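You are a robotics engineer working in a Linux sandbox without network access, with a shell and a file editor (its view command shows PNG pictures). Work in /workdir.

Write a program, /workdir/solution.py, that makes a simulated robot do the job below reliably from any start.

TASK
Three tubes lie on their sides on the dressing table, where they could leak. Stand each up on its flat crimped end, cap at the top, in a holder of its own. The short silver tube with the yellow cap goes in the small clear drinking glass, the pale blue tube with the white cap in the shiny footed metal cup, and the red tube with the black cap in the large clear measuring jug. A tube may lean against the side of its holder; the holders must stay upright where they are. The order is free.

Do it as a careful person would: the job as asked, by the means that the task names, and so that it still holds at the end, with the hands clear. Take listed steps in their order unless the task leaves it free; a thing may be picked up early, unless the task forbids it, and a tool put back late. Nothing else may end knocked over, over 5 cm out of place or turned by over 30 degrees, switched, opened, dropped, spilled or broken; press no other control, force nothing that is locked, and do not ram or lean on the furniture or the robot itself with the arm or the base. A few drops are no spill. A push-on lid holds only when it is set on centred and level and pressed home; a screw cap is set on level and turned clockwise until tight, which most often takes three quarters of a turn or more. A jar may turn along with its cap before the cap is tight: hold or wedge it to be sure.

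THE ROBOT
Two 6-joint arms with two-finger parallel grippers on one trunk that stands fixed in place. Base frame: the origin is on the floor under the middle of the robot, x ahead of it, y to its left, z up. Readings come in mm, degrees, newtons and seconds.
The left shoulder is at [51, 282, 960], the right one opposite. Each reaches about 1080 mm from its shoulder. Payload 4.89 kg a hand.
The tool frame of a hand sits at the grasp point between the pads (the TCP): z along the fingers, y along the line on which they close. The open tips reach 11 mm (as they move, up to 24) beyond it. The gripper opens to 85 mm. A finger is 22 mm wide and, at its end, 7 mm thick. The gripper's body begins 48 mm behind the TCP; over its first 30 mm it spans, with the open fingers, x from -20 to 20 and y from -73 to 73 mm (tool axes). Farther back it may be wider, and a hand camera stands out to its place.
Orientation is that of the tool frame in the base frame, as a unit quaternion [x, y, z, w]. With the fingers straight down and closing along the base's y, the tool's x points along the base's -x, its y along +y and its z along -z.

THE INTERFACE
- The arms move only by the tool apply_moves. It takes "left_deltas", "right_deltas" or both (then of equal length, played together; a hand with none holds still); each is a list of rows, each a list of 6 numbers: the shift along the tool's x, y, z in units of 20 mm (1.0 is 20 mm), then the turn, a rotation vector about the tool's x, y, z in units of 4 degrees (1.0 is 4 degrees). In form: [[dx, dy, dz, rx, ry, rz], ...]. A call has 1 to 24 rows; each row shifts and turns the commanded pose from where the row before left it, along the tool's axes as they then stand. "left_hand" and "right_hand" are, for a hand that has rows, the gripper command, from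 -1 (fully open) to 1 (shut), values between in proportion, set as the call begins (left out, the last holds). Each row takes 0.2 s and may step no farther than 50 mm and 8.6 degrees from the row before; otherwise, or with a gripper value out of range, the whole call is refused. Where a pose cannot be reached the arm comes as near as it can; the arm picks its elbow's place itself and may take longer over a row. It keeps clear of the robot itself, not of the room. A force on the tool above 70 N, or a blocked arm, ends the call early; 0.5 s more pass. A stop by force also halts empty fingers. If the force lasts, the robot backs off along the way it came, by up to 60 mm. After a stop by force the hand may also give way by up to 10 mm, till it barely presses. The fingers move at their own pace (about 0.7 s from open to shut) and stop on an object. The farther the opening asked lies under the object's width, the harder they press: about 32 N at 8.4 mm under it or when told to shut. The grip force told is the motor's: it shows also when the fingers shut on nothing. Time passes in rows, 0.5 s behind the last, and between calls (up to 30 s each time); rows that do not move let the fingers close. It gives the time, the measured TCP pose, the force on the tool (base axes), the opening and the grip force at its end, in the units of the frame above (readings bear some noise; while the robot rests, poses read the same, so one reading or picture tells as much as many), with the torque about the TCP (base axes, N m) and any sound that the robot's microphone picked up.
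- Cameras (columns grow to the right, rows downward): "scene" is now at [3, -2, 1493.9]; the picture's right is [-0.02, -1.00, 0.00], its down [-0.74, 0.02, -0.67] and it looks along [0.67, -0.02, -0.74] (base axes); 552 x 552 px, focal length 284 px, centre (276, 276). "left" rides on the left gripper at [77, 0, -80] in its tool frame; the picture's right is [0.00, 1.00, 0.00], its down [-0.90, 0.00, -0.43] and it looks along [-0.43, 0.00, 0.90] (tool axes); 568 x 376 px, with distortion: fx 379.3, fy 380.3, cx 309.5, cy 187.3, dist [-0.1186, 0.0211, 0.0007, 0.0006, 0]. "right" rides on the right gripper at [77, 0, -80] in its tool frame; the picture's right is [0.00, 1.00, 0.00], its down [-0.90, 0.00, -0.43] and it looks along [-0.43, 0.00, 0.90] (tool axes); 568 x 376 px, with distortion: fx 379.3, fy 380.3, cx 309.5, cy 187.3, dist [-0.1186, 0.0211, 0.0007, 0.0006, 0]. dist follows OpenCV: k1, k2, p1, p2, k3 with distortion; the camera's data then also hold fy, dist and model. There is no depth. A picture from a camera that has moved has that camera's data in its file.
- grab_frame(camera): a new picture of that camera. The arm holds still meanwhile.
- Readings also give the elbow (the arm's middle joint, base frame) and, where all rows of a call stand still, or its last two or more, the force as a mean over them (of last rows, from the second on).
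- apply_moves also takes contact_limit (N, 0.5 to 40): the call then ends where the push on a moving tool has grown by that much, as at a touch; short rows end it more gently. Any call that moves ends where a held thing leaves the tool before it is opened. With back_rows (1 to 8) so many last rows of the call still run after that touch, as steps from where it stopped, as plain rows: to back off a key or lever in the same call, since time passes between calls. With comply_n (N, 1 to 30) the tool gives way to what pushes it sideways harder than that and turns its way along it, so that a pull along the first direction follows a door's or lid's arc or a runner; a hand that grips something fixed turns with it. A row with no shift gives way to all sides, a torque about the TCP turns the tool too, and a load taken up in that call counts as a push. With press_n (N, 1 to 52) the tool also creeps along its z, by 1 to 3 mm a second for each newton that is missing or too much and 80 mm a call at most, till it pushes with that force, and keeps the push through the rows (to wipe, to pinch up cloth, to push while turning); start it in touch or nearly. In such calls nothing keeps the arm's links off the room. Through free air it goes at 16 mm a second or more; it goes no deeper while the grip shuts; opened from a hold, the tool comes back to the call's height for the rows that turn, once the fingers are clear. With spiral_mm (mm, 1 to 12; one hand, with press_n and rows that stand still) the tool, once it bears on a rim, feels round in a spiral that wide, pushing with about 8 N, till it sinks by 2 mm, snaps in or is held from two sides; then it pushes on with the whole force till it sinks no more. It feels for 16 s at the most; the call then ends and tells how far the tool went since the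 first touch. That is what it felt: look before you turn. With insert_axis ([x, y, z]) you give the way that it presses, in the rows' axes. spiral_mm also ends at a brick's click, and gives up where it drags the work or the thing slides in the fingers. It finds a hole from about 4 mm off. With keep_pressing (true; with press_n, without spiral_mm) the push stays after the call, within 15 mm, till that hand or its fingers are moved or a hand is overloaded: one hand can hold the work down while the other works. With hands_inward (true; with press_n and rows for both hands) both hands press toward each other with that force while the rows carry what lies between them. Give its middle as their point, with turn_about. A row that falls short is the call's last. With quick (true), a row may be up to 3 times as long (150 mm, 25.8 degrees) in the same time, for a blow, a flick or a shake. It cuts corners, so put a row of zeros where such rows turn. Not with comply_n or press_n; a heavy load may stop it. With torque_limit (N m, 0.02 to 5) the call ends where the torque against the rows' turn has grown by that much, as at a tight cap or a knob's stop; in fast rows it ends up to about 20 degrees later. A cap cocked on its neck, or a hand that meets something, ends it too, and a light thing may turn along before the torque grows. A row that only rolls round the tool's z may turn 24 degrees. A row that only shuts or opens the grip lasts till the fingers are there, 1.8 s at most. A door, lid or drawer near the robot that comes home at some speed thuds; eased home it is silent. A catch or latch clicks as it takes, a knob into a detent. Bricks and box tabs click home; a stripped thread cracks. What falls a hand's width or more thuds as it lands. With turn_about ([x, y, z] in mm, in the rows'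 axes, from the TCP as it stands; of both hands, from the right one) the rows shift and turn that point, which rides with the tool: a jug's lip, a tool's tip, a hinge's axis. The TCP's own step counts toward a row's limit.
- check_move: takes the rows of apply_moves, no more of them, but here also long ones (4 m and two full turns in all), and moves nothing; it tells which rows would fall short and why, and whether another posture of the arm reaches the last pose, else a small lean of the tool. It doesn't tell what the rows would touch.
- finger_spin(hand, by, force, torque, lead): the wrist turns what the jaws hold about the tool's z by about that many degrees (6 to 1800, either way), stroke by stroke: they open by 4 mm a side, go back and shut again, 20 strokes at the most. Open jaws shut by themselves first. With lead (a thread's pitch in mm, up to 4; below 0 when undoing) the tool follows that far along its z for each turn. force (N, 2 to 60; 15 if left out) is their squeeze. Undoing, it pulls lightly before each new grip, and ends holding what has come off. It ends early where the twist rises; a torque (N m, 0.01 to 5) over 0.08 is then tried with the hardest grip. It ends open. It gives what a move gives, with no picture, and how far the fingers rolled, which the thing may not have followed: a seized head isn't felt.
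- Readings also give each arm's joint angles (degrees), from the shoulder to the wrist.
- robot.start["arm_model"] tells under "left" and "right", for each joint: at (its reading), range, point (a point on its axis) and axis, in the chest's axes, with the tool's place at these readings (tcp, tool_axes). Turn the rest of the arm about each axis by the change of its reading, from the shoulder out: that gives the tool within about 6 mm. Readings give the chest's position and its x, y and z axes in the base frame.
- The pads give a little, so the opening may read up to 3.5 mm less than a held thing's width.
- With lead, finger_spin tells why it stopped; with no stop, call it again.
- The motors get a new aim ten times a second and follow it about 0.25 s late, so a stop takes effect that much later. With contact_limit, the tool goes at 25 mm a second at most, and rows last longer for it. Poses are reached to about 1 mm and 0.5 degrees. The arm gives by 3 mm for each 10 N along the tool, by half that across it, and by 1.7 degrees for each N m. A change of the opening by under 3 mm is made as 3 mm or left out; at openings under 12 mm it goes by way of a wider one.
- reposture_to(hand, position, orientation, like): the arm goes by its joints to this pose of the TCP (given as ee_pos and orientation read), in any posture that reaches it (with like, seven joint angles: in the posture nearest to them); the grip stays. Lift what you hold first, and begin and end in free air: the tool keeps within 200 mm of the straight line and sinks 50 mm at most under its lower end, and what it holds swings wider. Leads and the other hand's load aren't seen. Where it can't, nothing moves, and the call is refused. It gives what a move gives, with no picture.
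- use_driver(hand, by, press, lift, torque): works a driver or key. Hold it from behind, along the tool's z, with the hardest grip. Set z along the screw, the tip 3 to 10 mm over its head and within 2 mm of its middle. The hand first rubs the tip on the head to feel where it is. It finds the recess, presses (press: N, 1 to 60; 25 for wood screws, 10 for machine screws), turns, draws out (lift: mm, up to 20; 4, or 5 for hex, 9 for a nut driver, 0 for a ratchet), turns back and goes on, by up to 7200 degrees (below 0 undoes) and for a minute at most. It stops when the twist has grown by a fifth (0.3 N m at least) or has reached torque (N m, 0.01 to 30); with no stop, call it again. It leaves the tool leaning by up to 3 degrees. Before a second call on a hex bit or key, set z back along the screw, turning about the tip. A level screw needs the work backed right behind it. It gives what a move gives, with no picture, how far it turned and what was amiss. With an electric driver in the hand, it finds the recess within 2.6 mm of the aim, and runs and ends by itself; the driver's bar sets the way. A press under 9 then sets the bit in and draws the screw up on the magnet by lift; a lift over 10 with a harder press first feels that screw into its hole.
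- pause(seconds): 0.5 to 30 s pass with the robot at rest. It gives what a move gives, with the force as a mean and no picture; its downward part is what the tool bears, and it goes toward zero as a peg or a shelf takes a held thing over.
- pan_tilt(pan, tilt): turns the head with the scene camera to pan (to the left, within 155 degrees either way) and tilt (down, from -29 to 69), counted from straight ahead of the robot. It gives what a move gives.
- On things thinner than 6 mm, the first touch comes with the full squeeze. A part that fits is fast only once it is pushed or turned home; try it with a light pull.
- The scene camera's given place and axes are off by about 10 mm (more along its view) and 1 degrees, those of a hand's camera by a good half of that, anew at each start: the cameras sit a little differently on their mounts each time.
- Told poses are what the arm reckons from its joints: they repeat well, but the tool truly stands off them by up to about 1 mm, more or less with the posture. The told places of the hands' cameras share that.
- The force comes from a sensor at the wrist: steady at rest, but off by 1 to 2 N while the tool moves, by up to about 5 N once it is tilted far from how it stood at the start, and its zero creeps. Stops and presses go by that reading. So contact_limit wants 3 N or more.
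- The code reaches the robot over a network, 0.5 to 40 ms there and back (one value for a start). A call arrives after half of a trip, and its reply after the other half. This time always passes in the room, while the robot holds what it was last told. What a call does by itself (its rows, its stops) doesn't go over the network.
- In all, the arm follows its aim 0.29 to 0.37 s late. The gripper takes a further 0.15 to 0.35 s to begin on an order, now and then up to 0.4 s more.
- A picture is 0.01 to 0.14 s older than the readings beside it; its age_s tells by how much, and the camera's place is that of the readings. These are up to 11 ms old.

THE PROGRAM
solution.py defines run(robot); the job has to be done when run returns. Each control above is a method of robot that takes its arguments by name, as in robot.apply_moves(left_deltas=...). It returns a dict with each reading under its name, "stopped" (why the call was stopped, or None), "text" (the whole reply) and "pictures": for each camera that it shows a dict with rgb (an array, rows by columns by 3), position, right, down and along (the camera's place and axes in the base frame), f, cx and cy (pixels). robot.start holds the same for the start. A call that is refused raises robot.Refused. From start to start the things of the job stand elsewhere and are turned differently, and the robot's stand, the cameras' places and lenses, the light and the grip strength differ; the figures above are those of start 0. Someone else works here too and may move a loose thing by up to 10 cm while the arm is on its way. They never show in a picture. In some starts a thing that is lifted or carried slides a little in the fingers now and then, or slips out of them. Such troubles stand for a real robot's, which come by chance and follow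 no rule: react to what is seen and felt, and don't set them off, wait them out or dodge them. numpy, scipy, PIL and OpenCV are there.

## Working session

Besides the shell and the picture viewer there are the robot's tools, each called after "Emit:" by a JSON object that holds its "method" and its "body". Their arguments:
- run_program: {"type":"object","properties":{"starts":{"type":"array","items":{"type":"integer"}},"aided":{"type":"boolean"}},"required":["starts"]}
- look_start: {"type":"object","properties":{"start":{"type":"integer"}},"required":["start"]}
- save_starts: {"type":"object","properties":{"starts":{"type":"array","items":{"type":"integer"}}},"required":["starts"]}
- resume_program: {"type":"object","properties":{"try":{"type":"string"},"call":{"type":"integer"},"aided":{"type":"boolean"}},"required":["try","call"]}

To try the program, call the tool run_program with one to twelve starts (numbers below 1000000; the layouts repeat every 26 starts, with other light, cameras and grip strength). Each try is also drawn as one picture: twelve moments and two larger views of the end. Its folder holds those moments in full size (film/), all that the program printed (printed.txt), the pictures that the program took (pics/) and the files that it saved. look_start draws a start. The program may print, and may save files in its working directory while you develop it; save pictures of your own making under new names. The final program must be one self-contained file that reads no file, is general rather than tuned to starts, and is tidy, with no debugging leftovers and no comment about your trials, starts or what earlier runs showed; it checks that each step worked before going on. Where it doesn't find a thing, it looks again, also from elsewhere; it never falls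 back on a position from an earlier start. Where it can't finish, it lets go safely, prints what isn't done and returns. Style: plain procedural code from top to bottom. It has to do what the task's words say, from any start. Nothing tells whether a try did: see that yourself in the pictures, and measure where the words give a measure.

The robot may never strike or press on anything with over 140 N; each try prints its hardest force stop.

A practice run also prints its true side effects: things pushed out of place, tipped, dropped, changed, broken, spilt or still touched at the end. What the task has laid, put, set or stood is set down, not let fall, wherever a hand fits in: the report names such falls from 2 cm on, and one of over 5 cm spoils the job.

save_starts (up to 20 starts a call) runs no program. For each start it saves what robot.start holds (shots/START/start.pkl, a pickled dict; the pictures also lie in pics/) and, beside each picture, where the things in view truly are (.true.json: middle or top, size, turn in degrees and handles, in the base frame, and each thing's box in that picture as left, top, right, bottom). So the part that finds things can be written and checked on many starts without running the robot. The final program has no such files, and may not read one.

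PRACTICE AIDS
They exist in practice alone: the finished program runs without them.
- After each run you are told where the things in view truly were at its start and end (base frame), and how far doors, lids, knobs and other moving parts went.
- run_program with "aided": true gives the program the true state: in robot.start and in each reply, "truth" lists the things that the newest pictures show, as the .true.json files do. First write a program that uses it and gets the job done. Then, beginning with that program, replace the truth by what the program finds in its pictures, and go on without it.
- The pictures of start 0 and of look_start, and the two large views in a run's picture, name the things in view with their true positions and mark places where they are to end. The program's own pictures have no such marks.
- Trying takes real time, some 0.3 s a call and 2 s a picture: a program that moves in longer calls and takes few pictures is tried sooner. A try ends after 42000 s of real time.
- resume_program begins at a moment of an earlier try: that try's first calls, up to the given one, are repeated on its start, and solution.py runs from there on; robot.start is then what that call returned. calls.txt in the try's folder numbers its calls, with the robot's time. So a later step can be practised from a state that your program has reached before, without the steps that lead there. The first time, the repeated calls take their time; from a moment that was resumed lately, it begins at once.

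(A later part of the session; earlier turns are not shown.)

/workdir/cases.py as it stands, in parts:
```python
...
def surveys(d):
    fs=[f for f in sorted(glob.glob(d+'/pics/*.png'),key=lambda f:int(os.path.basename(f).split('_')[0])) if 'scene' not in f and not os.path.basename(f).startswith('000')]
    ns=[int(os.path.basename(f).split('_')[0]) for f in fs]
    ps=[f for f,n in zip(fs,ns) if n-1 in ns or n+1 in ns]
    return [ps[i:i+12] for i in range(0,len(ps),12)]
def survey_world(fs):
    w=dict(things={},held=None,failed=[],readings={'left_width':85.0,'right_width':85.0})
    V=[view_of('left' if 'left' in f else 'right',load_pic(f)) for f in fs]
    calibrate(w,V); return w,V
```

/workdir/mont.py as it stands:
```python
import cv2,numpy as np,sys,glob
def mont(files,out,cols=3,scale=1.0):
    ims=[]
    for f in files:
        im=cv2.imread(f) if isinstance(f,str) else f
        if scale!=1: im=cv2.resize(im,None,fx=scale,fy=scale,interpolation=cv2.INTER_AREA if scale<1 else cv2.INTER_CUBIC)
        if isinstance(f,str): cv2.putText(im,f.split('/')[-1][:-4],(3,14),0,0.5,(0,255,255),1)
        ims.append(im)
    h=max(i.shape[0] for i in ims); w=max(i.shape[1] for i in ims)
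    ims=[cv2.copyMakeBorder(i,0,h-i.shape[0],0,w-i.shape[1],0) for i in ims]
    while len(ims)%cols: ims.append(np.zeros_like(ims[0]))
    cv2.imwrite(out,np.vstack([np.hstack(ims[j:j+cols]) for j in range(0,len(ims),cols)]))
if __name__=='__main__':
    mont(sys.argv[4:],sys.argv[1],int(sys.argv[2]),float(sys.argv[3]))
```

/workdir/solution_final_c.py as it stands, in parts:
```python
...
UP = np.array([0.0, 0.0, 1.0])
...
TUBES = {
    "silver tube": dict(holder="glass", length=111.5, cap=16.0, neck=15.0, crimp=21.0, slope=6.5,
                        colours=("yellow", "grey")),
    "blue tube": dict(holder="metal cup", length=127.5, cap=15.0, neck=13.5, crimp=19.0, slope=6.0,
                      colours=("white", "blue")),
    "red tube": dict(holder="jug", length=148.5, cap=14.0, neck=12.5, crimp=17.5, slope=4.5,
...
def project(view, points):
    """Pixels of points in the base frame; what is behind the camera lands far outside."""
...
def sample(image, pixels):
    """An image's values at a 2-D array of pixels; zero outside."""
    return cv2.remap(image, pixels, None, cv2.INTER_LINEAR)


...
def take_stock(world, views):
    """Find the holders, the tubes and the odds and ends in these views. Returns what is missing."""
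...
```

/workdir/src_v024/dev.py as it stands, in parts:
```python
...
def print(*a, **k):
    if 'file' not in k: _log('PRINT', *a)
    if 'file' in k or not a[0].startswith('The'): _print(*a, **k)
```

View /workdir/runs/026_start562981/film.png

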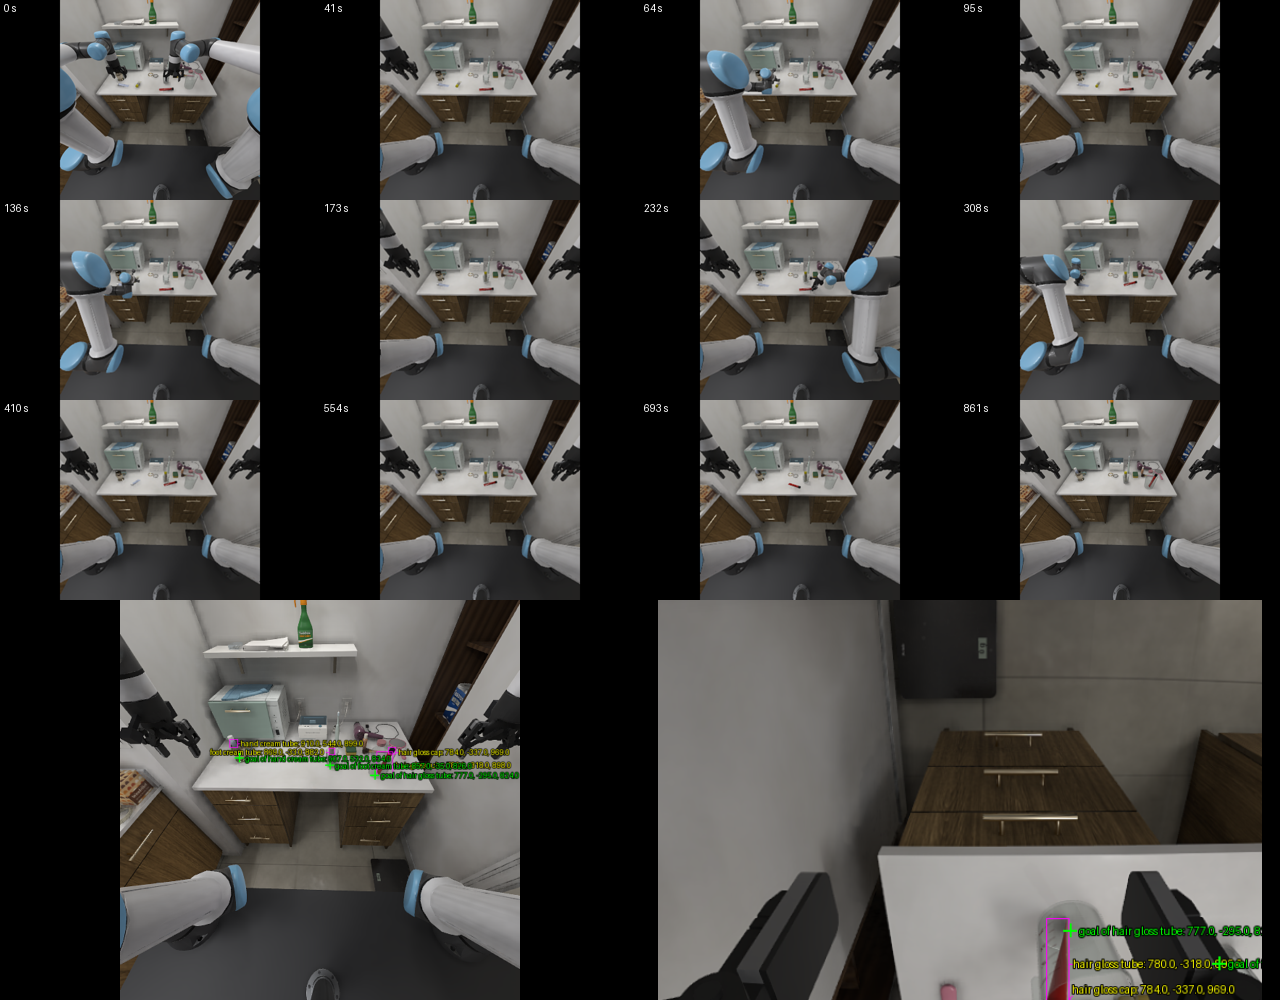

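```bash
cd /workdir && cmp solution.py solution_final_c.py && cat > e12.py <<'EOF'
from cases import *
from mont import mont
D=sorted(glob.glob('runs/02[567]_start*')); ims=[]; slips=[]
for d in D[int(sys.argv[1])::2]:
    w,V=survey_world(surveys(d)[-1]); take_stock(w,V)
    for n,t in TUBES.items():
        c=w['things'][t['holder']][:3,3]+75*UP
        def worth(v):
            u=project(v,np.array([c,c+80*UP,c-70*UP])); ok=(sample(v['seen'],u[None])>0).all()
            return ok*np.linalg.norm(u[1]-u[2])
        v=max(V,key=worth); u=project(v,c[None])[0]; s=int(230*380/np.linalg.norm(c-v['pose'][:3,3]))
        im=cv2.resize(cv2.getRectSubPix(np.ascontiguousarray(v['rgb'][:,:,::-1]),(s,s),tuple(map(float,u))),(130,130))
        if n=='silver tube': cv2.putText(im,d.split('start')[1],(2,11),0,0.4,(255,0,0),1)
        ims.append(im)
mont(ims,'v/end%s.png'%sys.argv[1],12)
EOF
export OMP_NUM_THREADS=1; (python3 e12.py 0 & python3 e12.py 1; wait); python3 - <<'EOF'
import cv2,numpy as np,glob
a,b=(cv2.imread('/workdir/v/end%d.png'%i) for i in (0,1)); cv2.imwrite('/workdir/v/m.png',np.vstack([a,b]))
n=[open(d+'/printed.txt').read().count('slipped') for d in sorted(glob.glob('/workdir/runs/02[567]_start*'))]
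print(len(n),n,sum(n),sum(x>0 for x in n),max(n))
import collections
print(collections.Counter(l.strip() for d in glob.glob('/workdir/runs/02[567]_start*') for l in open(d+'/printed.txt')))
print(len({int(d.split('start')[1])%26 for d in glob.glob('/workdir/runs/02[567]_start*')}),'layouts')
EOF
```

```text
27 [1, 0, 0, 1, 0, 0, 0, 4, 0, 5, 1, 0, 2, 1, 5, 0, 0, 0, 0, 3, 1, 0, 0, 0, 3, 0, 0] 27 11 5
Counter({'The silver tube stands in the glass.': 27, 'The blue tube stands in the metal cup.': 27, 'The red tube stands in the jug.': 27, 'Looking again: the red tube slipped out of the fingers.': 13, 'Looking again: the blue tube slipped out of the fingers.': 7, 'Looking again: the silver tube slipped out of the fingers.': 7})
26 layouts
```

View /workdir/v/m.png

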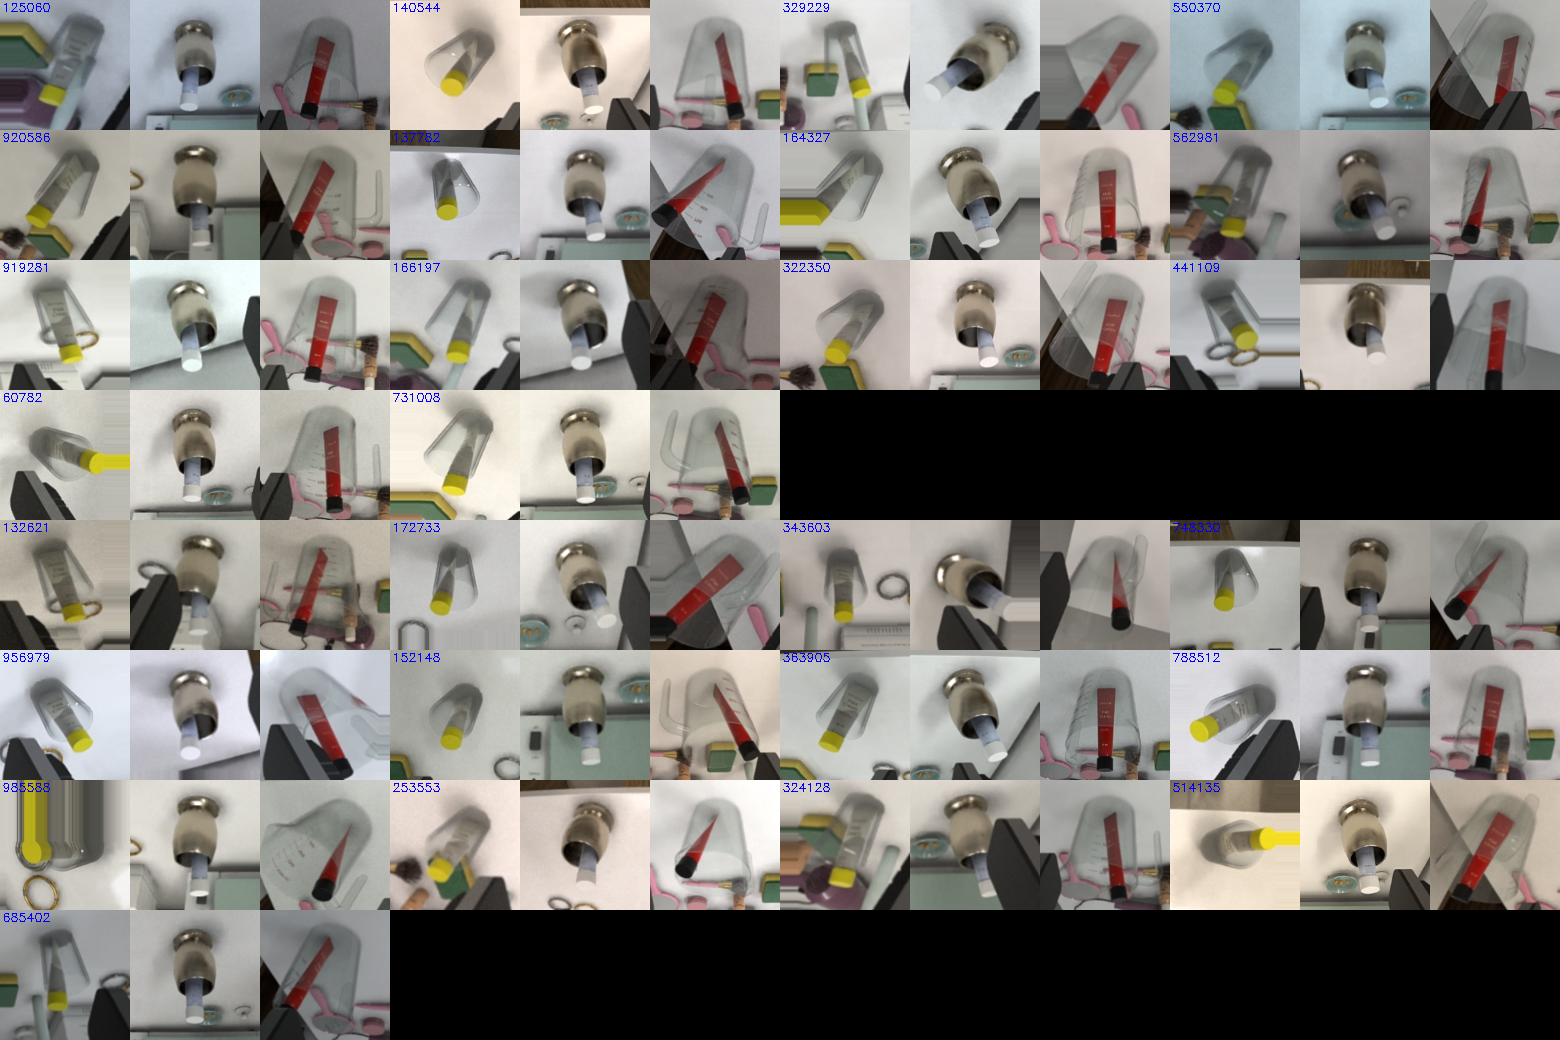

